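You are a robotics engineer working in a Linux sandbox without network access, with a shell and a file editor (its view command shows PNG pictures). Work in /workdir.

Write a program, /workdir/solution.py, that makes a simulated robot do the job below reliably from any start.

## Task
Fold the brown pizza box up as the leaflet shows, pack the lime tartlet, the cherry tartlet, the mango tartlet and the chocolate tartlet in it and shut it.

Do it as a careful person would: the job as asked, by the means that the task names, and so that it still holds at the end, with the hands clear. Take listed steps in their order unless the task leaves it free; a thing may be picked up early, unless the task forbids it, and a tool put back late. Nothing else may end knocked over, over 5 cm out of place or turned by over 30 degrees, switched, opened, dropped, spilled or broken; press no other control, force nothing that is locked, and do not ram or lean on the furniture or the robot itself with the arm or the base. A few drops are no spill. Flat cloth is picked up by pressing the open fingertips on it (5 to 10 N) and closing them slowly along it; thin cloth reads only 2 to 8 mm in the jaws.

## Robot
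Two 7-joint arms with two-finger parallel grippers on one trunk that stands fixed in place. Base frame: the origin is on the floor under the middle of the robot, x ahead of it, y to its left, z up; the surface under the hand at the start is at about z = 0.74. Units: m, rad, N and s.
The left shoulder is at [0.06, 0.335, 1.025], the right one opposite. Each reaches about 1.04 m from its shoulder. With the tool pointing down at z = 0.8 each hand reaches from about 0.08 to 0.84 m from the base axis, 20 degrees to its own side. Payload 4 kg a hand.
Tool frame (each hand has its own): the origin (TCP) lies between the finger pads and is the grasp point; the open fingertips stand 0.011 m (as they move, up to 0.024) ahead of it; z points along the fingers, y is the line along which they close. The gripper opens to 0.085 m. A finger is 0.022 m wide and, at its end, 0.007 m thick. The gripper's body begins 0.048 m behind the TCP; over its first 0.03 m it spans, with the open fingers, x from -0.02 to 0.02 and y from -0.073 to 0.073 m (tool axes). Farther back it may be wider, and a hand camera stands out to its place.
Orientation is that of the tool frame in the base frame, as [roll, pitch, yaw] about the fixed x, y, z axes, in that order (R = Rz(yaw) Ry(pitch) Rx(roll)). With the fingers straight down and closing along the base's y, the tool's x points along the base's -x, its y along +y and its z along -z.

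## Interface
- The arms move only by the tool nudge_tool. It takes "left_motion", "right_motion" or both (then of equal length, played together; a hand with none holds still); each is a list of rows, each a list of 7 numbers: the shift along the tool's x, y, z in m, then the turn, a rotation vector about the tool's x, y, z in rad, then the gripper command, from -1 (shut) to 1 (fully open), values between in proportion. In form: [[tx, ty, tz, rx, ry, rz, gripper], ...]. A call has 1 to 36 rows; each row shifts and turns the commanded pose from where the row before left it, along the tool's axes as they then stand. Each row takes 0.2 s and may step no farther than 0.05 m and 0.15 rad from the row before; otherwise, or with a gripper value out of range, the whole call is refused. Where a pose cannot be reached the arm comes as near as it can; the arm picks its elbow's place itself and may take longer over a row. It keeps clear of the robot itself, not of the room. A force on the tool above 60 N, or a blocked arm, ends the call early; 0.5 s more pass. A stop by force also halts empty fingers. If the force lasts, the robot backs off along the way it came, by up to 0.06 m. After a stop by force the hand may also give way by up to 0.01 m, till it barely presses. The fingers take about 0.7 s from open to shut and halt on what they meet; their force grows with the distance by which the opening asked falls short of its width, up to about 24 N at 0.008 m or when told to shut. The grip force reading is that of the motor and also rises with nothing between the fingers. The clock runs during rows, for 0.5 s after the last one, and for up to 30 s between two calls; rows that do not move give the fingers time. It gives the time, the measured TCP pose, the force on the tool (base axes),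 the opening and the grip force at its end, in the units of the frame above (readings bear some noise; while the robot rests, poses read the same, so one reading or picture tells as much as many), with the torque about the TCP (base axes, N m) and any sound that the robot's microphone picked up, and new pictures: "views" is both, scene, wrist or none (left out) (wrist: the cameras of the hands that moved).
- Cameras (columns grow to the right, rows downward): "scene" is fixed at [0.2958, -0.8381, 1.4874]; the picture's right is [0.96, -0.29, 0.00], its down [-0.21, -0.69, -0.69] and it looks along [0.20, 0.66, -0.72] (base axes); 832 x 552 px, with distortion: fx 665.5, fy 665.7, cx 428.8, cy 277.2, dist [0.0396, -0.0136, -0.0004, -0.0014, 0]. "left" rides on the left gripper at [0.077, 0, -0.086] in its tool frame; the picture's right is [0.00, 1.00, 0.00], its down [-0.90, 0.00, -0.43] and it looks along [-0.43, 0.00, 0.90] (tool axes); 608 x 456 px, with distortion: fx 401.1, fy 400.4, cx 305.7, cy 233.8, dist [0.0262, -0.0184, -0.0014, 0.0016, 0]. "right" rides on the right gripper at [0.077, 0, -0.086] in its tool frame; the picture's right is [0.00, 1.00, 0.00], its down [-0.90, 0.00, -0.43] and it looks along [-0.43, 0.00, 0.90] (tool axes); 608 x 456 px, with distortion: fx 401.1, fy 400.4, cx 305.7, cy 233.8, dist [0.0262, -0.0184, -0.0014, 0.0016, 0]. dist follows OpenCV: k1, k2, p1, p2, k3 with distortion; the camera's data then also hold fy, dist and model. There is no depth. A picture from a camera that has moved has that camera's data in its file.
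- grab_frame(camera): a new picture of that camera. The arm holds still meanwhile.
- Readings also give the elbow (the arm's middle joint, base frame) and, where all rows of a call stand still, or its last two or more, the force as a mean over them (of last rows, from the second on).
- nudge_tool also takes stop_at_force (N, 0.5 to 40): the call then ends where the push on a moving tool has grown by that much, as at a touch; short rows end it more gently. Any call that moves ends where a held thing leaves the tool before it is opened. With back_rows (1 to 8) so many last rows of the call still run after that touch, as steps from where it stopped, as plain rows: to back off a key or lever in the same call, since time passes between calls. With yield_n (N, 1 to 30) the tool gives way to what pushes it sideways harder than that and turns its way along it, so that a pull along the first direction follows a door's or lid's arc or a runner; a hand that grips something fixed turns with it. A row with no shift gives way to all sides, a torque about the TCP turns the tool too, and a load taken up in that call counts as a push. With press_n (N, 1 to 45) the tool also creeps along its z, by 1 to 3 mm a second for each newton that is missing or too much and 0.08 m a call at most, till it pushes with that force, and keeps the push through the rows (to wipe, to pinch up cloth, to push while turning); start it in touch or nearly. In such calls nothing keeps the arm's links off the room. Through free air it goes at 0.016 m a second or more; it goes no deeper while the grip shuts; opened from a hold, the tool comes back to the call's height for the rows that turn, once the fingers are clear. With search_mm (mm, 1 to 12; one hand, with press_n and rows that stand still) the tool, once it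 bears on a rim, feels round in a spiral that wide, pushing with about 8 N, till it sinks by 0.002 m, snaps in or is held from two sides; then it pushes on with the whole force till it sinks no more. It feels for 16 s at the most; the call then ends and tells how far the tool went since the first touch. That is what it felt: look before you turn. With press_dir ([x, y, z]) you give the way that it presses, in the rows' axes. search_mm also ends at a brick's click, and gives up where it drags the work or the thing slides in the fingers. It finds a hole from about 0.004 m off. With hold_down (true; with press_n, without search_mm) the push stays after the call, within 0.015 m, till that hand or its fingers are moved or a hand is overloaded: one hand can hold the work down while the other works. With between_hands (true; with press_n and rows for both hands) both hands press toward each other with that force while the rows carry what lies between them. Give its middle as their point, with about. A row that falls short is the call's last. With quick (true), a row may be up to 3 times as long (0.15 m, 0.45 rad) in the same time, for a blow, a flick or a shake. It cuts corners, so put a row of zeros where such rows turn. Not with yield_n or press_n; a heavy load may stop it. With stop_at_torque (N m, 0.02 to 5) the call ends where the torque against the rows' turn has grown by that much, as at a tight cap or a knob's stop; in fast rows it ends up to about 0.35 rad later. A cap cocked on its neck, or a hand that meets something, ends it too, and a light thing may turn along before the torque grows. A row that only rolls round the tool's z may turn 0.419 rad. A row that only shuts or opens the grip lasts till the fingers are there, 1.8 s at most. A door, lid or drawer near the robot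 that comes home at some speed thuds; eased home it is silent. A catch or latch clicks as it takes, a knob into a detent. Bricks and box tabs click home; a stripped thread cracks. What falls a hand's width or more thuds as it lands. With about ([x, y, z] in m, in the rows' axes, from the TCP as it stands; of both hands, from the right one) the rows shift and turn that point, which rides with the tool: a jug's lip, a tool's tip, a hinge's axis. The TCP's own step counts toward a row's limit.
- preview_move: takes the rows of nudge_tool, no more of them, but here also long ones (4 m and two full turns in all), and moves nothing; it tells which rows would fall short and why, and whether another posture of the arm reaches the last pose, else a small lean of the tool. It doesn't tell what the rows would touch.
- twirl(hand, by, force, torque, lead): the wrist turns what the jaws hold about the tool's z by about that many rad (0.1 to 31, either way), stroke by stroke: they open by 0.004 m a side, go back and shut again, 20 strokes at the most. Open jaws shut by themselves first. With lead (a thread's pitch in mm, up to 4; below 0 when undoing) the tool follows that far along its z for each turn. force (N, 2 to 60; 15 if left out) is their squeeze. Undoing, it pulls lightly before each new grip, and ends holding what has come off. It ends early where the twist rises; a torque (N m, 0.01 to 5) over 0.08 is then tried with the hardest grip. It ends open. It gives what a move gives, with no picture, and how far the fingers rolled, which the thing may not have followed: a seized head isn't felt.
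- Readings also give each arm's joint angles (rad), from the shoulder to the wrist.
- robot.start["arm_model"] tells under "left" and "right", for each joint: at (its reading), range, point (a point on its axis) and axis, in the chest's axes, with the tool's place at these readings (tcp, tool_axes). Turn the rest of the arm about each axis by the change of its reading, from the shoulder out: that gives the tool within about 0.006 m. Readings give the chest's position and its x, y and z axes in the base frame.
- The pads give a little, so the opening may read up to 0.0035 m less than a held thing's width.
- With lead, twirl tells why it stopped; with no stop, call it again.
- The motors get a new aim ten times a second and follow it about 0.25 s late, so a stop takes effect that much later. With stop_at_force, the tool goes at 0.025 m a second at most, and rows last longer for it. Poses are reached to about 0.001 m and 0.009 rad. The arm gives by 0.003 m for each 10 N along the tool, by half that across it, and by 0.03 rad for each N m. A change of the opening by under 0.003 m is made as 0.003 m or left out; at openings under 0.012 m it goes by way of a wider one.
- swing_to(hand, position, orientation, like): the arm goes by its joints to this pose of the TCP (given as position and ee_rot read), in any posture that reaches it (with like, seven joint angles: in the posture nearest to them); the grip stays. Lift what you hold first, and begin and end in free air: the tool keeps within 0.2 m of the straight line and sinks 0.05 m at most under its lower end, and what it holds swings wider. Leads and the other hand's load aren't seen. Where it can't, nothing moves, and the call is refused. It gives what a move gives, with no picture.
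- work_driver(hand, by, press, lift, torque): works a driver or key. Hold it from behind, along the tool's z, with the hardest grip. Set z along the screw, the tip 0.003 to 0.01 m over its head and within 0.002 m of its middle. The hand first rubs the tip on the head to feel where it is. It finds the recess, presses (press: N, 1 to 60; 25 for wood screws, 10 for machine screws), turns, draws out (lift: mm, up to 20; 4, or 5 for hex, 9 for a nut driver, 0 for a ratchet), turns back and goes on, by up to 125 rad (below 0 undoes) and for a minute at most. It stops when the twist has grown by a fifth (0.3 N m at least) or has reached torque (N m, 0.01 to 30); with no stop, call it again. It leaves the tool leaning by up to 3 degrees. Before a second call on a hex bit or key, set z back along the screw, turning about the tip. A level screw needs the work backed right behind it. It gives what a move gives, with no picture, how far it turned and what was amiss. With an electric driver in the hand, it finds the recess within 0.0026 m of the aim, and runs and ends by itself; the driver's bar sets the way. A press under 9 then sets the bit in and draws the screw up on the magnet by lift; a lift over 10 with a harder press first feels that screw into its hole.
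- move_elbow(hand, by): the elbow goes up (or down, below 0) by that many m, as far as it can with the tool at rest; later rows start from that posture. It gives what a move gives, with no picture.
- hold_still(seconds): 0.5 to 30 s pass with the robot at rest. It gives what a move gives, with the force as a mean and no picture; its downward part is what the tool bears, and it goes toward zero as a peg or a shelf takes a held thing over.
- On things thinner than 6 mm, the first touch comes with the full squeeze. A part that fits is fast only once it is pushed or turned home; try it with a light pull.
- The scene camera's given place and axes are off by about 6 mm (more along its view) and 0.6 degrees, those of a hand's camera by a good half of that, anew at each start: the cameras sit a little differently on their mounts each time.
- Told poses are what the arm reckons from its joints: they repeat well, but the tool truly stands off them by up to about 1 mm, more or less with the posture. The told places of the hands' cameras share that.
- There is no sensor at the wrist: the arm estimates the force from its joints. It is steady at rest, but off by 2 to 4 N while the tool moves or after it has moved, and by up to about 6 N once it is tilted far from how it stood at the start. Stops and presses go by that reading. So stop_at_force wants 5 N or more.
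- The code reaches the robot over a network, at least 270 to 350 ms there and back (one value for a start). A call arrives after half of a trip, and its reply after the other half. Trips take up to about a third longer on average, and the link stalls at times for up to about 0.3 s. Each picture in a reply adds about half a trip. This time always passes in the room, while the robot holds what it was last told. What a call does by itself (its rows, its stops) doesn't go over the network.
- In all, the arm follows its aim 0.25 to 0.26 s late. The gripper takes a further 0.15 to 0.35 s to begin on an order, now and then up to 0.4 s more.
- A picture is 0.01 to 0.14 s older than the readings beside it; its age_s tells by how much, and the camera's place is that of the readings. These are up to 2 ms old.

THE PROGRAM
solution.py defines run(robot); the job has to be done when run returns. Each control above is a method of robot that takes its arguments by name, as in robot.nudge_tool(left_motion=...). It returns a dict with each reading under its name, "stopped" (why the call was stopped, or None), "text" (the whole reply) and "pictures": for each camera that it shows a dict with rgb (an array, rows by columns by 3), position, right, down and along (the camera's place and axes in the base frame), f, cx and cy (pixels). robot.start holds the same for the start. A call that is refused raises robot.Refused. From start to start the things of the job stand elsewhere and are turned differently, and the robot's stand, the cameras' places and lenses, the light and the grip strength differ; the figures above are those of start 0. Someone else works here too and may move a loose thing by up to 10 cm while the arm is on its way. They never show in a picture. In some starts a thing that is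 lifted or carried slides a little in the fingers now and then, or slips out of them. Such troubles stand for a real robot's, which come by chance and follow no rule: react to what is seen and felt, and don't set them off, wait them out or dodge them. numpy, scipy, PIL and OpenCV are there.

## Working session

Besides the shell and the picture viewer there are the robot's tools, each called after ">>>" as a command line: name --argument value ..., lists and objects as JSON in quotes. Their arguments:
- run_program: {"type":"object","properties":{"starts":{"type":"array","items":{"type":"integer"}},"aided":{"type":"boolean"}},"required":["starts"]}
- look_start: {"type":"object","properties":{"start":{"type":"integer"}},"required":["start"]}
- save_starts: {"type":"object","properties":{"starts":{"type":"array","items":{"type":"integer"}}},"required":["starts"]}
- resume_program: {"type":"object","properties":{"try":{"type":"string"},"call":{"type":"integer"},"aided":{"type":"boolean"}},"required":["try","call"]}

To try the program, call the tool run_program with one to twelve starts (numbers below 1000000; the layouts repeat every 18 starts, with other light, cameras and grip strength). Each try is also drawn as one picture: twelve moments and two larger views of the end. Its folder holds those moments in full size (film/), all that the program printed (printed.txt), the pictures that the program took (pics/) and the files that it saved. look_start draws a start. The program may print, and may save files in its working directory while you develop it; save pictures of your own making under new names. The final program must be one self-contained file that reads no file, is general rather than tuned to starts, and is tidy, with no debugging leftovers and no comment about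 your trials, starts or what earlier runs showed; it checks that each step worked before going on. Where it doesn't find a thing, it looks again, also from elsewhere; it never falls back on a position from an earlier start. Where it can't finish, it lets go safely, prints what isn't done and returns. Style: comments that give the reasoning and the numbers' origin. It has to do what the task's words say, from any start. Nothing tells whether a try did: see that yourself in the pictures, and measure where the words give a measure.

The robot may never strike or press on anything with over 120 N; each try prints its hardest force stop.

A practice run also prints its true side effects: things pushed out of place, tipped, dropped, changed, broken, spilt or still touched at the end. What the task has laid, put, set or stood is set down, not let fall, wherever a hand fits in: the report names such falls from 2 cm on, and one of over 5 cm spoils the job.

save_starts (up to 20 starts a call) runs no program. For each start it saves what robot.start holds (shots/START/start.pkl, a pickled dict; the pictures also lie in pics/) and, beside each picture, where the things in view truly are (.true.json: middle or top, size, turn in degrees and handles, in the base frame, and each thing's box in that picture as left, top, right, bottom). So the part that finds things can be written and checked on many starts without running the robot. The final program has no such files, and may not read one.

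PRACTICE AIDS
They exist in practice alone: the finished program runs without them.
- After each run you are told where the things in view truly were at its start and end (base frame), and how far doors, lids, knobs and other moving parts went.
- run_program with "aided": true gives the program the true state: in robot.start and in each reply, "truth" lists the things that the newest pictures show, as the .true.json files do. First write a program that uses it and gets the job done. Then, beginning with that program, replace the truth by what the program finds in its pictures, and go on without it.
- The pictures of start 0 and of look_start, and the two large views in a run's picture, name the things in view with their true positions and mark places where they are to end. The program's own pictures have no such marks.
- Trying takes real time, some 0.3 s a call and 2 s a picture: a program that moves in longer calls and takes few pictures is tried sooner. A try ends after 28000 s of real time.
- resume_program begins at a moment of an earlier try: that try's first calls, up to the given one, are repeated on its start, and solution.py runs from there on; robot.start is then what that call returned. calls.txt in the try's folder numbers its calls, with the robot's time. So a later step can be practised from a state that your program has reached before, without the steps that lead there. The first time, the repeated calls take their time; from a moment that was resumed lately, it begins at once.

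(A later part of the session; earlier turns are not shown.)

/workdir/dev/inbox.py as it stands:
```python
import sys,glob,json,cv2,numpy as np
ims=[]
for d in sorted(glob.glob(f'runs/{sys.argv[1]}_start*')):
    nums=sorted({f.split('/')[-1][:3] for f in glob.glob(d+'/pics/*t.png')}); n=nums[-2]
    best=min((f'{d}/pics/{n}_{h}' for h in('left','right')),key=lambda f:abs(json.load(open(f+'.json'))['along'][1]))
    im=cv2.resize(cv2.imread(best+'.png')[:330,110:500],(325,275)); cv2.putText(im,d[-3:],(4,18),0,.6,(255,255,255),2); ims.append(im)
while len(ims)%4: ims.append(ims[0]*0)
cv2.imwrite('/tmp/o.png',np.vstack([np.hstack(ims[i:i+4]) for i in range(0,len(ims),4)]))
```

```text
truly, parts that move: brown pizza box lid turns from 90 (shut) to 0 (open) degrees: 0 at the start, -1.1 to 93.5 on the way, 93.5 at the end; brown pizza box right lid wing turns from 90 (shut) to 0 (open) degrees: 0 at the start, 0 to 161.1 on the way, 96.2 at the end; brown pizza box back wall turns from 90 (shut) to 0 (open) degrees: -0 at the start, -0.2 to 90.7 on the way, 87.5 at the end; brown pizza box lid flap turns from 90 (shut) to 0 (open) degrees: 0 at the start, 0 to 115.3 on the way, 86.2 at the end; brown pizza box left lid wing turns from 90 (shut) to 0 (open) degrees: 0 at the start, 0 to 157.5 on the way, 93.9 at the end; brown pizza box right back ear turns from 90 (shut) to 0 (open) degrees: 0 at the start, 0 to 85.3 on the way, 85.3 at the end; brown pizza box left back ear turns from 90 (shut) to 0 (open) degrees: 0 at the start, -27.6 to 148.3 on the way, 89.4 at the end; brown pizza box right side turns from 90 (shut) to 0 (open) degrees: 0 at the start, 0 to 146.6 on the way, 89.3 at the end
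Done: the box is folded, packed and shut.

start 298: the program ran to its end; ended at 861 s after 229 calls; force stops 0; side effects: none; picture: runs/116_start298/film.png
truly, at the start (base frame, m): brown pizza box middle [0.609, -0.037, 0.741], turned 21.0 degrees; lime tartlet middle [0.637, 0.361, 0.755], turned 104.0 degrees; brown pizza box inside top [0.608, -0.035, 0.743], turned 21.0 degrees; cherry tartlet middle [0.55, -0.293, 0.755], turned -65.0 degrees; mango tartlet middle [0.816, 0.283, 0.755], turned -19.0 degrees; chocolate tartlet middle [0.654, -0.352, 0.755], turned 143.0 degrees; brown pizza box lid middle [0.526, 0.179, 0.741], turned to 0.0 degrees (shut 90.0, open 0.0); brown pizza box lid flap middle [0.488, 0.281, 0.741], turned to 0.0 degrees (shut 90.0, open 0.0); brown pizza box left lid wing middle [0.428, 0.145, 0.741], turned to 0.0 degrees (shut 90.0, open 0.0); brown pizza box right lid wing middle [0.622, 0.219, 0.741], turned to 0.0 degrees (shut 90.0, open 0.0); brown pizza box back wall middle [0.567, 0.074, 0.741], turned to -0.0 degrees (shut 90.0, open 0.0); brown pizza box left back ear middle [0.461, 0.033, 0.741], turned to 0.0 degrees (shut 90.0, open 0.0); brown pizza box left front ear middle [0.546, -0.189, 0.741], turned to 0.0 degrees (shut 90.0, open 0.0); brown pizza box right back ear middle [0.672, 0.114, 0.741], turned to 0.0 degrees (shut 90.0, open 0.0); brown pizza box left side middle [0.503, -0.077, 0.741], turned to 0.0 degrees (shut 90.0, open 0.0); brown pizza box front wall middle [0.651, -0.147, 0.741], turned to -0.0 degrees (shut 90.0, open 0.0)
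truly, at the end (base frame, m): brown pizza box middle [0.57, -0.073, 0.741], turned 0.0 degrees; brown pizza box inside top [0.57, -0.072, 0.743], turned 0.0 degrees; brown pizza box wall top middle [0.57, -0.167, 0.784], turned to 90.7 degrees (shut 90.0, open 0.0); brown pizza box front wall middle [0.57, -0.17, 0.763], turned to 89.3 degrees (shut 90.0, open 0.0); brown pizza box inner wall middle [0.57, -0.163, 0.763], turned to 88.3 degrees (shut 90.0, open 0.0); brown pizza box lid flap middle [0.57, -0.159, 0.764], turned to 85.7 degrees (shut 90.0, open 0.0); brown pizza box lid middle [0.57, -0.066, 0.783], turned to 93.9 degrees (shut 90.0, open 0.0); brown pizza box left lid wing middle [0.484, -0.069, 0.766], turned to 95.4 degrees (shut 90.0, open 0.0); brown pizza box right lid wing middle [0.656, -0.069, 0.766], turned to 94.5 degrees (shut 90.0, open 0.0); brown pizza box left side middle [0.478, -0.074, 0.763], turned to 89.3 degrees (shut 90.0, open 0.0); brown pizza box right side middle [0.662, -0.073, 0.763], turned to 89.3 degrees (shut 90.0, open 0.0); brown pizza box back wall middle [0.57, 0.024, 0.763], turned to 87.2 degrees (shut 90.0, open 0.0)
truly, parts that move: brown pizza box lid turns from 90 (shut) to 0 (open) degrees: 0 at the start, -1 to 93.9 on the way, 93.9 at the end; brown pizza box lid flap turns from 90 (shut) to 0 (open) degrees: 0 at the start, 0 to 115.9 on the way, 85.7 at the end; brown pizza box left lid wing turns from 90 (shut) to 0 (open) degrees: 0 at the start, 0 to 160.1 on the way, 95.4 at the end; brown pizza box right lid wing turns from 90 (shut) to 0 (open) degrees: 0 at the start, 0 to 158.7 on the way, 94.5 at the end; brown pizza box back wall turns from 90 (shut) to 0 (open) degrees: -0 at the start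, -0.1 to 90.6 on the way, 87.2 at the end; brown pizza box left back ear turns from 90 (shut) to 0 (open) degrees: 0 at the start, -27.9 to 144.2 on the way, 89.3 at the end; brown pizza box left front ear turns from 90 (shut) to 0 (open) degrees: 0 at the start, -27.9 to 148.2 on the way, 89.5 at the end; brown pizza box right back ear turns from 90 (shut) to 0 (open) degrees: 0 at the start, -27.9 to 144.5 on the way, 89.3 at the end
Done: the box is folded, packed and shut.

start 299: the program ran to its end; ended at 880 s after 234 calls; force stops 0; side effects: none; picture: runs/116_start299/film.png
truly, at the start (base frame, m): brown pizza box middle [0.594, 0.064, 0.741], turned 168.0 degrees; lime tartlet middle [0.614, 0.391, 0.755], turned 145.0 degrees; brown pizza box inside top [0.594, 0.062, 0.743], turned 168.0 degrees; cherry tartlet middle [0.48, -0.336, 0.755], turned 38.0 degrees; mango tartlet middle [0.799, 0.408, 0.755], turned -168.0 degrees; chocolate tartlet middle [0.679, -0.344, 0.755], turned -90.0 degrees; brown pizza box lid flap middle [0.524, -0.269, 0.741], turned to 0.0 degrees (shut 90.0, open 0.0); brown pizza box lid middle [0.546, -0.162, 0.741], turned to 0.0 degrees (shut 90.0, open 0.0); brown pizza box right lid wing middle [0.444, -0.144, 0.741], turned to 0.0 degrees (shut 90.0, open 0.0); brown pizza box right front ear middle [0.509, 0.205, 0.741], turned to -0.0 degrees (shut 90.0, open 0.0); brown pizza box left lid wing middle [0.647, -0.187, 0.741], turned to 0.0 degrees (shut 90.0, open 0.0); brown pizza box back wall middle [0.57, -0.052, 0.741], turned to -0.0 degrees (shut 90.0, open 0.0); brown pizza box inner wall middle [0.629, 0.228, 0.741], turned to 0.0 degrees (shut 90.0, open 0.0); brown pizza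 box right back ear middle [0.459, -0.028, 0.741], turned to 0.0 degrees (shut 90.0, open 0.0); brown pizza box wall top middle [0.624, 0.204, 0.741], turned to 0.0 degrees (shut 90.0, open 0.0); brown pizza box front wall middle [0.619, 0.179, 0.741], turned to -0.0 degrees (shut 90.0, open 0.0)
truly, at the end (base frame, m): brown pizza box middle [0.552, 0.07, 0.741], turned 179.0 degrees; brown pizza box inside top [0.552, 0.068, 0.743], turned 179.0 degrees; brown pizza box wall top middle [0.554, 0.164, 0.785], turned to 90.0 degrees (shut 90.0, open 0.0); brown pizza box front wall middle [0.554, 0.167, 0.763], turned to 89.3 degrees (shut 90.0, open 0.0); brown pizza box lid flap middle [0.554, 0.155, 0.765], turned to 85.9 degrees (shut 90.0, open 0.0); brown pizza box inner wall middle [0.554, 0.16, 0.763], turned to 89.1 degrees (shut 90.0, open 0.0); brown pizza box lid middle [0.552, 0.063, 0.783], turned to 93.6 degrees (shut 90.0, open 0.0); brown pizza box left lid wing middle [0.638, 0.064, 0.767], turned to 94.6 degrees (shut 90.0, open 0.0); brown pizza box right lid wing middle [0.466, 0.067, 0.767], turned to 93.8 degrees (shut 90.0, open 0.0); brown pizza box left side middle [0.644, 0.068, 0.763], turned to 89.7 degrees (shut 90.0, open 0.0); brown pizza box right side middle [0.461, 0.072, 0.763], turned to 89.3 degrees (shut 90.0, open 0.0); brown pizza box back wall middle [0.551, -0.028, 0.763], turned to 87.1 degrees (shut 90.0, open 0.0); box leaflet middle [0.886, 0.054, 0.873], turned -90.0 degrees
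truly, parts that move: brown pizza box lid flap turns from 90 (shut) to 0 (open) degrees: 0 at the start, 0 to 117.5 on the way, 85.9 at the end; brown pizza box lid turns from 90 (shut) to 0 (open) degrees: 0 at the start, -1.1 to 93.6 on the way, 93.6 at the end; brown pizza box right lid wing turns from 90 (shut) to 0 (open) degrees: 0 at the start, 0 to 157.1 on the way, 93.8 at the end; brown pizza box right front ear turns from 90 (shut) to 0 (open) degrees: -0 at the start, -27.9 to 144.7 on the way, 89.5 at the end; brown pizza box left lid wing turns from 90 (shut) to 0 (open) degrees: 0 at the start, 0 to 158.7 on the way, 94.6 at the end; brown pizza box back wall turns from 90 (shut) to 0 (open) degrees: -0 at the start, -0.2 to 90.6 on the way, 87.1 at the end; brown pizza box inner wall turns from 90 (shut) to 0 (open) degrees: 0 at the start, 0 to 106.3 on the way, 89.1 at the end; brown pizza box right back ear turns from 90 (shut) to 0 (open) degrees: 0 at the start, -27.9 to 144.4 on the way, 89.3 at the end
  trouble: a move ended early (stopped in row 9 (right hand): the held thing left the tool; the commanded pose is now the measured one)
Done: the box is folded, packed and shut.

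start 300: the program ran to its end; ended at 818 s after 219 calls; force stops 0; side effects: none; picture: runs/116_start300/film.png
truly, at the start (base frame, m): brown pizza box middle [0.578, -0.032, 0.741], turned -14.0 degrees; lime tartlet middle [0.674, 0.386, 0.755], turned -102.0 degrees; brown pizza box inside top [0.578, -0.03, 0.743], turned -14.0 degrees; cherry tartlet middle [0.436, -0.38, 0.755], turned -177.0 degrees; mango tartlet middle [0.439, 0.305, 0.755], turned 88.0 degrees; chocolate tartlet middle [0.607, -0.449, 0.755], turned -84.0 degrees; brown pizza box left back ear middle [0.496, 0.109, 0.741], turned to 0.0 degrees (shut 90.0, open 0.0); brown pizza box left lid wing middle [0.533, 0.22, 0.741], turned to 0.0 degrees (shut 90.0, open 0.0); brown pizza box back wall middle [0.606, 0.083, 0.741], turned to -0.0 degrees (shut 90.0, open 0.0); brown pizza box lid middle [0.633, 0.193, 0.741], turned to 0.0 degrees (shut 90.0, open 0.0); brown pizza box inner wall middle [0.538, -0.195, 0.741], turned to 0.0 degrees (shut 90.0, open 0.0); brown pizza box left side middle [0.468, -0.005, 0.741], turned to 0.0 degrees (shut 90.0, open 0.0); brown pizza box wall top middle [0.544, -0.171, 0.741], turned to 0.0 degrees (shut 90.0, open 0.0); brown pizza box front wall middle [0.55, -0.147, 0.741], turned to -0.0 degrees (shut 90.0, open 0.0); brown pizza box left front ear middle [0.439, -0.122, 0.741], turned to -0.0 degrees (shut 90.0, open 0.0); brown pizza box lid flap middle [0.659, 0.298, 0.741], turned to 0.0 degrees (shut 90.0, open 0.0)
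truly, at the end (base frame, m): brown pizza box middle [0.532, -0.072, 0.741], turned 1.0 degrees; brown pizza box inside top [0.532, -0.071, 0.743], turned 1.0 degrees; brown pizza box wall top middle [0.534, -0.166, 0.785], turned to 89.6 degrees (shut 90.0, open 0.0); brown pizza box front wall middle [0.534, -0.169, 0.763], turned to 89.3 degrees (shut 90.0, open 0.0); brown pizza box lid flap middle [0.534, -0.158, 0.765], turned to 85.9 degrees (shut 90.0, open 0.0); brown pizza box inner wall middle [0.534, -0.162, 0.763], turned to 89.5 degrees (shut 90.0, open 0.0); brown pizza box lid middle [0.532, -0.065, 0.783], turned to 93.7 degrees (shut 90.0, open 0.0); brown pizza box right lid wing middle [0.618, -0.066, 0.767], turned to 94.9 degrees (shut 90.0, open 0.0); brown pizza box left lid wing middle [0.446, -0.069, 0.767], turned to 93.3 degrees (shut 90.0, open 0.0); brown pizza box right side middle [0.624, -0.071, 0.763], turned to 89.3 degrees (shut 90.0, open 0.0); brown pizza box left side middle [0.441, -0.074, 0.763], turned to 89.3 degrees (shut 90.0, open 0.0); box leaflet middle [0.823, -0.228, 0.873], turned -93.0 degrees; brown pizza box back wall middle [0.531, 0.025, 0.763], turned to 87.1 degrees (shut 90.0, open 0.0)
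truly, parts that move: brown pizza box left back ear turns from 90 (shut) to 0 (open) degrees: 0 at the start, -27.9 to 143.5 on the way, 85.1 at the end; brown pizza box left lid wing turns from 90 (shut) to 0 (open) degrees: 0 at the start, 0 to 156.7 on the way, 93.3 at the end; brown pizza box back wall turns from 90 (shut) to 0 (open) degrees: -0 at the start, -0.1 to 90.9 on the way, 87.1 at the end; brown pizza box lid turns from 90 (shut) to 0 (open) degrees: 0 at the start, -1.1 to 93.7 on the way, 93.7 at the end; brown pizza box inner wall turns from 90 (shut) to 0 (open) degrees: 0 at the start, 0 to 107.3 on the way, 89.5 at the end; brown pizza box left side turns from 90 (shut) to 0 (open) degrees: 0 at the start, 0 to 146.3 on the way, 89.3 at the end; brown pizza box wall top turns from 90 (shut) to 0 (open) degrees: 0 at the start, 0 to 97.5 on the way, 89.6 at the end; brown pizza box front wall turns from 90 (shut) to 0 (open) degrees: -0 at the start, -0 to 91.8 on the way, 89.3 at the end
  trouble: the mango tartlet was not where it had been
Done: the box is folded, packed and shut.

start 301: the program ran to its end; ended at 817 s after 214 calls; force stops 0; side effects: none; picture: runs/116_start301/film.png
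truly, at the start (base frame, m): brown pizza box middle [0.594, 0.038, 0.741], turned 21.0 degrees; lime tartlet middle [0.524, 0.456, 0.755], turned 36.0 degrees; brown pizza box inside top [0.593, 0.039, 0.743], turned 21.0 degrees; cherry tartlet middle [0.521, -0.352, 0.755], turned 170.0 degrees; mango tartlet middle [0.764, 0.333, 0.755], turned -83.0 degrees; chocolate tartlet middle [0.637, -0.342, 0.755], turned -146.0 degrees; brown pizza box lid middle [0.51, 0.253, 0.741], turned to 0.0 degrees (shut 90.0, open 0.0); brown pizza box left front ear middle [0.532, -0.116, 0.741], turned to 0.0 degrees (shut 90.0, open 0.0); brown pizza box back wall middle [0.551, 0.148, 0.741], turned to -0.0 degrees (shut 90.0, open 0.0); brown pizza box left lid wing middle [0.412, 0.218, 0.741], turned to 0.0 degrees (shut 90.0, open 0.0); brown pizza box left back ear middle [0.446, 0.106, 0.741], turned to 0.0 degrees (shut 90.0, open 0.0); brown pizza box right lid wing middle [0.606, 0.293, 0.741], turned to 0.0 degrees (shut 90.0, open 0.0); brown pizza box lid flap middle [0.471, 0.354, 0.741], turned to 0.0 degrees (shut 90.0, open 0.0); brown pizza box inner wall middle [0.654, -0.119, 0.741], turned to 0.0 degrees (shut 90.0, open 0.0); brown pizza box wall top middle [0.646, -0.096, 0.741], turned to 0.0 degrees (shut 90.0, open 0.0); brown pizza box right back ear middle [0.656, 0.188, 0.741], turned to 0.0 degrees (shut 90.0, open 0.0)
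truly, at the end (base frame, m): brown pizza box middle [0.548, -0.072, 0.741], turned 0.0 degrees; brown pizza box inside top [0.548, -0.071, 0.743], turned 0.0 degrees; brown pizza box wall top middle [0.548, -0.166, 0.785], turned to 89.5 degrees (shut 90.0, open 0.0); brown pizza box front wall middle [0.548, -0.169, 0.763], turned to 89.3 degrees (shut 90.0, open 0.0); brown pizza box lid flap middle [0.548, -0.158, 0.764], turned to 86.0 degrees (shut 90.0, open 0.0); brown pizza box lid middle [0.548, -0.065, 0.783], turned to 93.6 degrees (shut 90.0, open 0.0); brown pizza box left lid wing middle [0.463, -0.068, 0.766], turned to 95.4 degrees (shut 90.0, open 0.0); brown pizza box right lid wing middle [0.634, -0.068, 0.766], turned to 95.3 degrees (shut 90.0, open 0.0); brown pizza box left side middle [0.457, -0.072, 0.763], turned to 89.4 degrees (shut 90.0, open 0.0); brown pizza box right side middle [0.64, -0.073, 0.763], turned to 89.7 degrees (shut 90.0, open 0.0); brown pizza box back wall middle [0.549, 0.025, 0.763], turned to 87.4 degrees (shut 90.0, open 0.0); box leaflet middle [0.874, 0.047, 0.873], turned -83.0 degrees
truly, parts that move: brown pizza box lid turns from 90 (shut) to 0 (open) degrees: 0 at the start, -1.2 to 93.6 on the way, 93.6 at the end; brown pizza box left front ear turns from 90 (shut) to 0 (open) degrees: 0 at the start, -27.9 to 148.5 on the way, 89.5 at the end; brown pizza box back wall turns from 90 (shut) to 0 (open) degrees: -0 at the start, -0.2 to 90.8 on the way, 87.4 at the end; brown pizza box left lid wing turns from 90 (shut) to 0 (open) degrees: 0 at the start, 0 to 159.8 on the way, 95.4 at the end; brown pizza box left back ear turns from 90 (shut) to 0 (open) degrees: 0 at the start, -27.9 to 145.4 on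 the way, 89.3 at the end; brown pizza box right lid wing turns from 90 (shut) to 0 (open) degrees: 0 at the start, 0 to 159.7 on the way, 95.3 at the end; brown pizza box lid flap turns from 90 (shut) to 0 (open) degrees: 0 at the start, 0 to 115.6 on the way, 86 at the end; brown pizza box inner wall turns from 90 (shut) to 0 (open) degrees: 0 at the start, 0 to 104.8 on the way, 89.6 at the end
Done: the box is folded, packed and shut.

start 302: the program ran to its end; ended at 811 s after 213 calls; force stops 0; side effects: none; picture: runs/116_start302/film.png
truly, at the start (base frame, m): brown pizza box middle [0.636, -0.062, 0.741], turned 31.0 degrees; lime tartlet middle [0.49, 0.384, 0.755], turned -75.0 degrees; brown pizza box inside top [0.635, -0.06, 0.743], turned 31.0 degrees; cherry tartlet middle [0.669, -0.346, 0.755], turned 83.0 degrees; mango tartlet middle [0.739, 0.329, 0.755], turned 162.0 degrees; chocolate tartlet middle [0.815, -0.337, 0.755], turned 76.0 degrees; brown pizza box lid middle [0.518, 0.137, 0.741], turned to 0.0 degrees (shut 90.0, open 0.0); brown pizza box lid flap middle [0.463, 0.231, 0.741], turned to 0.0 degrees (shut 90.0, open 0.0); brown pizza box right lid wing middle [0.606, 0.193, 0.741], turned to 0.0 degrees (shut 90.0, open 0.0); brown pizza box left lid wing middle [0.427, 0.087, 0.741], turned to 0.0 degrees (shut 90.0, open 0.0); brown pizza box back wall middle [0.575, 0.04, 0.741], turned to -0.0 degrees (shut 90.0, open 0.0); brown pizza box left side middle [0.538, -0.119, 0.741], turned to 0.0 degrees (shut 90.0, open 0.0); brown pizza box left front ear middle [0.599, -0.223, 0.741], turned to 0.0 degrees (shut 90.0, open 0.0); brown pizza box right back ear middle [0.673, 0.097, 0.741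], turned to 0.0 degrees (shut 90.0, open 0.0); brown pizza box left back ear middle [0.478, -0.018, 0.741], turned to 0.0 degrees (shut 90.0, open 0.0); brown pizza box front wall middle [0.696, -0.164, 0.741], turned to -0.0 degrees (shut 90.0, open 0.0)
truly, at the end (base frame, m): brown pizza box middle [0.569, -0.072, 0.741], turned 0.0 degrees; brown pizza box inside top [0.569, -0.07, 0.743], turned 0.0 degrees; brown pizza box wall top middle [0.569, -0.166, 0.784], turned to 91.3 degrees (shut 90.0, open 0.0); brown pizza box front wall middle [0.569, -0.169, 0.763], turned to 89.3 degrees (shut 90.0, open 0.0); brown pizza box inner wall middle [0.569, -0.162, 0.763], turned to 87.7 degrees (shut 90.0, open 0.0); brown pizza box lid flap middle [0.569, -0.157, 0.764], turned to 85.7 degrees (shut 90.0, open 0.0); brown pizza box lid middle [0.569, -0.065, 0.783], turned to 93.8 degrees (shut 90.0, open 0.0); brown pizza box left lid wing middle [0.483, -0.068, 0.766], turned to 95.2 degrees (shut 90.0, open 0.0); brown pizza box right lid wing middle [0.654, -0.067, 0.766], turned to 94.6 degrees (shut 90.0, open 0.0); brown pizza box left side middle [0.477, -0.072, 0.763], turned to 89.5 degrees (shut 90.0, open 0.0); brown pizza box right side middle [0.66, -0.072, 0.763], turned to 89.8 degrees (shut 90.0, open 0.0); brown pizza box back wall middle [0.569, 0.026, 0.763], turned to 87.2 degrees (shut 90.0, open 0.0)
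truly, parts that move: brown pizza box lid turns from 90 (shut) to 0 (open) degrees: 0 at the start, -1.1 to 93.8 on the way, 93.8 at the end; brown pizza box lid flap turns from 90 (shut) to 0 (open) degrees: 0 at the start, 0 to 117 on the way, 85.7 at the end; brown pizza box right lid wing turns from 90 (shut) to 0 (open) degrees: 0 at the start, 0 to 158.5 on the way, 94.6 at the end; brown pizza box left lid wing turns from 90 (shut) to 0 (open) degrees: 0 at the start, 0 to 159.4 on the way, 95.2 at the end; brown pizza box back wall turns from 90 (shut) to 0 (open) degrees: -0 at the start, -0.2 to 90.6 on the way, 87.2 at the end; brown pizza box left side turns from 90 (shut) to 0 (open) degrees: 0 at the start, 0 to 146.6 on the way, 89.5 at the end; brown pizza box left front ear turns from 90 (shut) to 0 (open) degrees: 0 at the start, -28 to 145.6 on the way, 89.5 at the end; brown pizza box right back ear turns from 90 (shut) to 0 (open) degrees: 0 at the start, -27.9 to 148.8 on the way, 89.3 at the end
Done: the box is folded, packed and shut.

start 303: the program ran to its end; ended at 836 s after 225 calls; force stops 0; side effects: none; picture: runs/116_start303/film.png
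truly, at the start (base frame, m): brown pizza box middle [0.645, -0.053, 0.741], turned -8.0 degrees; lime tartlet middle [0.539, 0.329, 0.755], turned -127.0 degrees; brown pizza box inside top [0.646, -0.051, 0.743], turned -8.0 degrees; cherry tartlet middle [0.613, -0.382, 0.755], turned -115.0 degrees; mango tartlet middle [0.727, 0.367, 0.755], turned 175.0 degrees; chocolate tartlet middle [0.733, -0.299, 0.755], turned 100.0 degrees; brown pizza box left front ear middle [0.517, -0.157, 0.741], turned to -0.0 degrees (shut 90.0, open 0.0); brown pizza box inner wall middle [0.622, -0.219, 0.741], turned to 0.0 degrees (shut 90.0, open 0.0); brown pizza box wall top middle [0.626, -0.195, 0.741], turned to 0.0 degrees (shut 90.0, open 0.0); brown pizza box front wall middle [0.629, -0.17, 0.741], turned to -0.0 degrees (shut 90.0, open 0.0); brown pizza box left side middle [0.533, -0.038, 0.741], turned to 0.0 degrees (shut 90.0, open 0.0); brown pizza box right front ear middle [0.741, -0.188, 0.741], turned to -0.0 degrees (shut 90.0, open 0.0); brown pizza box left lid wing middle [0.575, 0.193, 0.741], turned to 0.0 degrees (shut 90.0, open 0.0); brown pizza box left back ear middle [0.55, 0.079, 0.741], turned to 0.0 degrees (shut 90.0, open 0.0); brown pizza box right side middle [0.758, -0.069, 0.741], turned to 0.0 degrees (shut 90.0, open 0.0); brown pizza box back wall middle [0.662, 0.064, 0.741], turned to -0.0 degrees (shut 90.0, open 0.0)
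truly, at the end (base frame, m): brown pizza box middle [0.62, -0.073, 0.741], turned 0.0 degrees; brown pizza box inside top [0.62, -0.071, 0.743], turned 0.0 degrees; brown pizza box wall top middle [0.62, -0.166, 0.785], turned to 90.5 degrees (shut 90.0, open 0.0); brown pizza box front wall middle [0.62, -0.17, 0.763], turned to 89.3 degrees (shut 90.0, open 0.0); brown pizza box lid flap middle [0.62, -0.158, 0.765], turned to 85.8 degrees (shut 90.0, open 0.0); brown pizza box inner wall middle [0.62, -0.163, 0.763], turned to 88.6 degrees (shut 90.0, open 0.0); brown pizza box lid middle [0.62, -0.066, 0.783], turned to 93.7 degrees (shut 90.0, open 0.0); brown pizza box left lid wing middle [0.534, -0.069, 0.766], turned to 95.2 degrees (shut 90.0, open 0.0); brown pizza box right lid wing middle [0.705, -0.068, 0.766], turned to 94.9 degrees (shut 90.0, open 0.0); brown pizza box left side middle [0.528, -0.073, 0.763], turned to 89.7 degrees (shut 90.0, open 0.0); brown pizza box right side middle [0.711, -0.073, 0.763], turned to 89.3 degrees (shut 90.0, open 0.0); brown pizza box back wall middle [0.619, 0.025, 0.763], turned to 87.1 degrees (shut 90.0, open 0.0); box leaflet middle [0.934, -0.096, 0.873], turned -83.0 degrees
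truly, parts that move: brown pizza box left front ear turns from 90 (shut) to 0 (open) degrees: -0 at the start, -27.9 to 152.8 on the way, 89.5 at the end; brown pizza box inner wall turns from 90 (shut) to 0 (open) degrees: 0 at the start, 0 to 105.5 on the way, 88.6 at the end; brown pizza box wall top turns from 90 (shut) to 0 (open) degrees: 0 at the start, 0 to 97.7 on the way, 90.5 at the end; brown pizza box front wall turns from 90 (shut) to 0 (open) degrees: -0 at the start, -0 to 92 on the way, 89.3 at the end; brown pizza box left side turns from 90 (shut) to 0 (open) degrees: 0 at the start, 0 to 146.4 on the way, 89.7 at the end; brown pizza box right front ear turns from 90 (shut) to 0 (open) degrees: -0 at the start, -27.9 to 145.7 on the way, 89.5 at the end; brown pizza box left lid wing turns from 90 (shut) to 0 (open) degrees: 0 at the start, 0 to 159.6 on the way, 95.2 at the end; brown pizza box left back ear turns from 90 (shut) to 0 (open) degrees: 0 at the start, -27.9 to 148.5 on the way, 89.3 at the end
Done: the box is folded, packed and shut.
```

```bash
cd /workdir; sed -n '165,200p' runs/115_start281/calls.txt | cut -c1-200; ls runs/115_start281/pics | grep png | tail -40 | tr '\n' ' '
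```

```text
165 628.5 s nudge_tool
166 631.8 s nudge_tool
167 635.7 s nudge_tool
168 639.6 s nudge_tool
169 642.6 s nudge_tool
170 650.5 s nudge_tool
171 655.1 s nudge_tool
172 657.3 s nudge_tool
173 660.2 s nudge_tool
174 662.2 s nudge_tool
175 663.5 s hold_still
176 667.8 s nudge_tool
177 671.3 s nudge_tool
178 673.3 s nudge_tool
179 674.6 s hold_still
180 676.2 s nudge_tool
181 680.6 s nudge_tool
182 685.7 s nudge_tool
183 690.3 s nudge_tool
184 692.4 s nudge_tool
185 695.4 s nudge_tool
186 697.9 s nudge_tool
187 699.2 s hold_still
188 706.4 s nudge_tool
189 710.0 s nudge_tool
190 712.0 s nudge_tool
191 713.3 s hold_still
192 714.9 s nudge_tool
193 719.1 s nudge_tool
194 724.9 s nudge_tool
195 729.8 s nudge_tool
196 732.2 s nudge_tool
197 735.1 s nudge_tool
198 737.7 s nudge_tool
199 739.0 s hold_still
200 745.3 s nudge_tool
107_right.png 117_left.png 117_right.png 138_left.png 138_right.png 159_left.png 159_right.png 178_left.png 178_right.png 184_left.png 184_right.png 193_left.png 193_right.png 195_left.png 206_left.png 206_right.png 207_left.png 207_right.png 208_left.png 208_right.png 209_left.png 209_right.png 210_left.png 210_right.png 211_left.png 211_right.png 214_left.png 224_left.png 224_right.png 227_right.png 237_left.png 237_right.png 240_left.png 250_left.png 250_right.png 253_right.png 263_left.png 263_right.png 276_left.png 276_right.png 
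```

```bash
cd /workdir; python3 dev/inbox.py 116; ls runs/116_start297/pics | grep png | tr '\n' ' '; echo; ls runs/116_start300/pics | grep png | tr '\n' ' '; cat runs/116_start297/printed.txt | head
```

```text
000_left.png 000_right.png 000_scene.png 003_left.png 003_right.png 004_left.png 004_right.png 006_left.png 006_right.png 007_left.png 007_right.png 014_left.png 014_right.png 038_left.png 038_right.png 060_left.png 060_right.png 074_left.png 074_right.png 087_left.png 087_right.png 112_left.png 112_right.png 121_left.png 121_right.png 142_left.png 142_right.png 163_left.png 163_right.png 182_left.png 182_right.png 188_left.png 188_right.png 197_left.png 197_right.png 199_left.png 211_left.png 211_right.png 213_right.png 224_left.png 224_right.png 226_left.png 238_left.png 238_right.png 240_right.png 251_left.png 251_right.png 264_left.png 264_right.png 
000_left.png 000_right.png 000_scene.png 001_left.png 001_right.png 002_left.png 002_right.png 004_left.png 004_right.png 007_left.png 010_left.png 010_right.png 013_left.png 013_right.png 019_left.png 019_right.png 042_left.png 042_right.png 063_left.png 063_right.png 076_left.png 076_right.png 089_left.png 089_right.png 115_left.png 115_right.png 124_left.png 124_right.png 145_left.png 145_right.png 165_left.png 165_right.png 184_left.png 184_right.png 191_left.png 191_right.png 199_left.png 199_right.png 201_left.png 213_left.png 213_right.png 216_right.png 226_left.png 226_right.png 229_left.png 239_left.png 239_right.png 242_right.png 252_left.png 252_right.png 265_left.png 265_right.png Done: the box is folded, packed and shut.
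```

View /tmp/o.png

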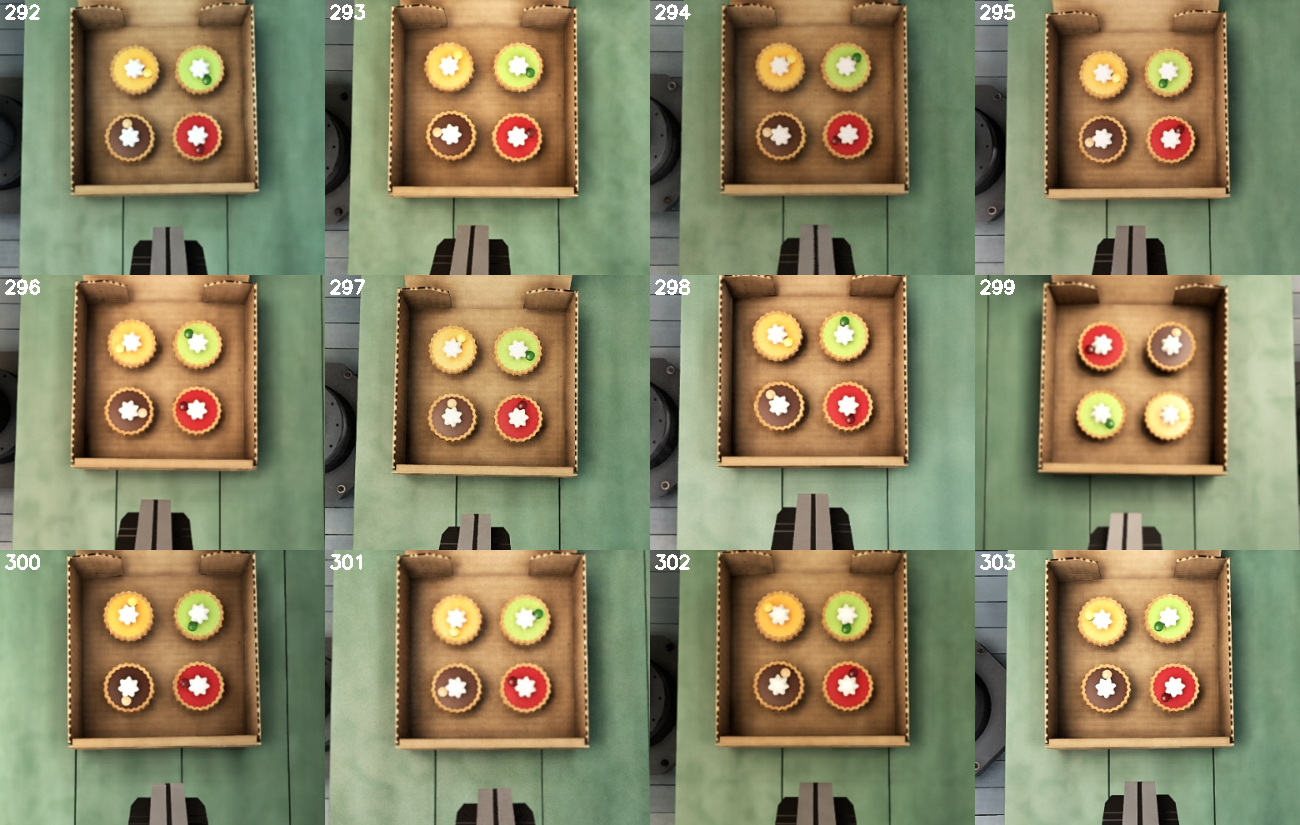

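```bash
cd /workdir; python3 - <<'P'
import cv2,numpy as np
rows=[]
for d,ns in (('116_start297',['074_left','087_left','251_right','264_left']),('116_start300',['076_left','089_left','252_right','265_left'])):
    r=[]
    for n in ns:
        im=cv2.imread(f'runs/{d}/pics/{n}.png'); im=cv2.resize(im,(456,342)); cv2.putText(im,d[-3:]+' '+n,(4,18),0,.6,(255,255,255),2); r.append(im)
    rows.append(np.hstack(r))
cv2.imwrite('/tmp/o.png',np.vstack(rows))
P
ls runs/116_start297/film; sed -n '56,75p' runs/116_start297/calls.txt | tr '\n' ';'
```

```text
00_0s.png
01_40s.png
02_69s.png
03_114s.png
04_144s.png
05_193s.png
06_243s.png
07_307s.png
08_388s.png
09_540s.png
10_674s.png
11_813s.png
```

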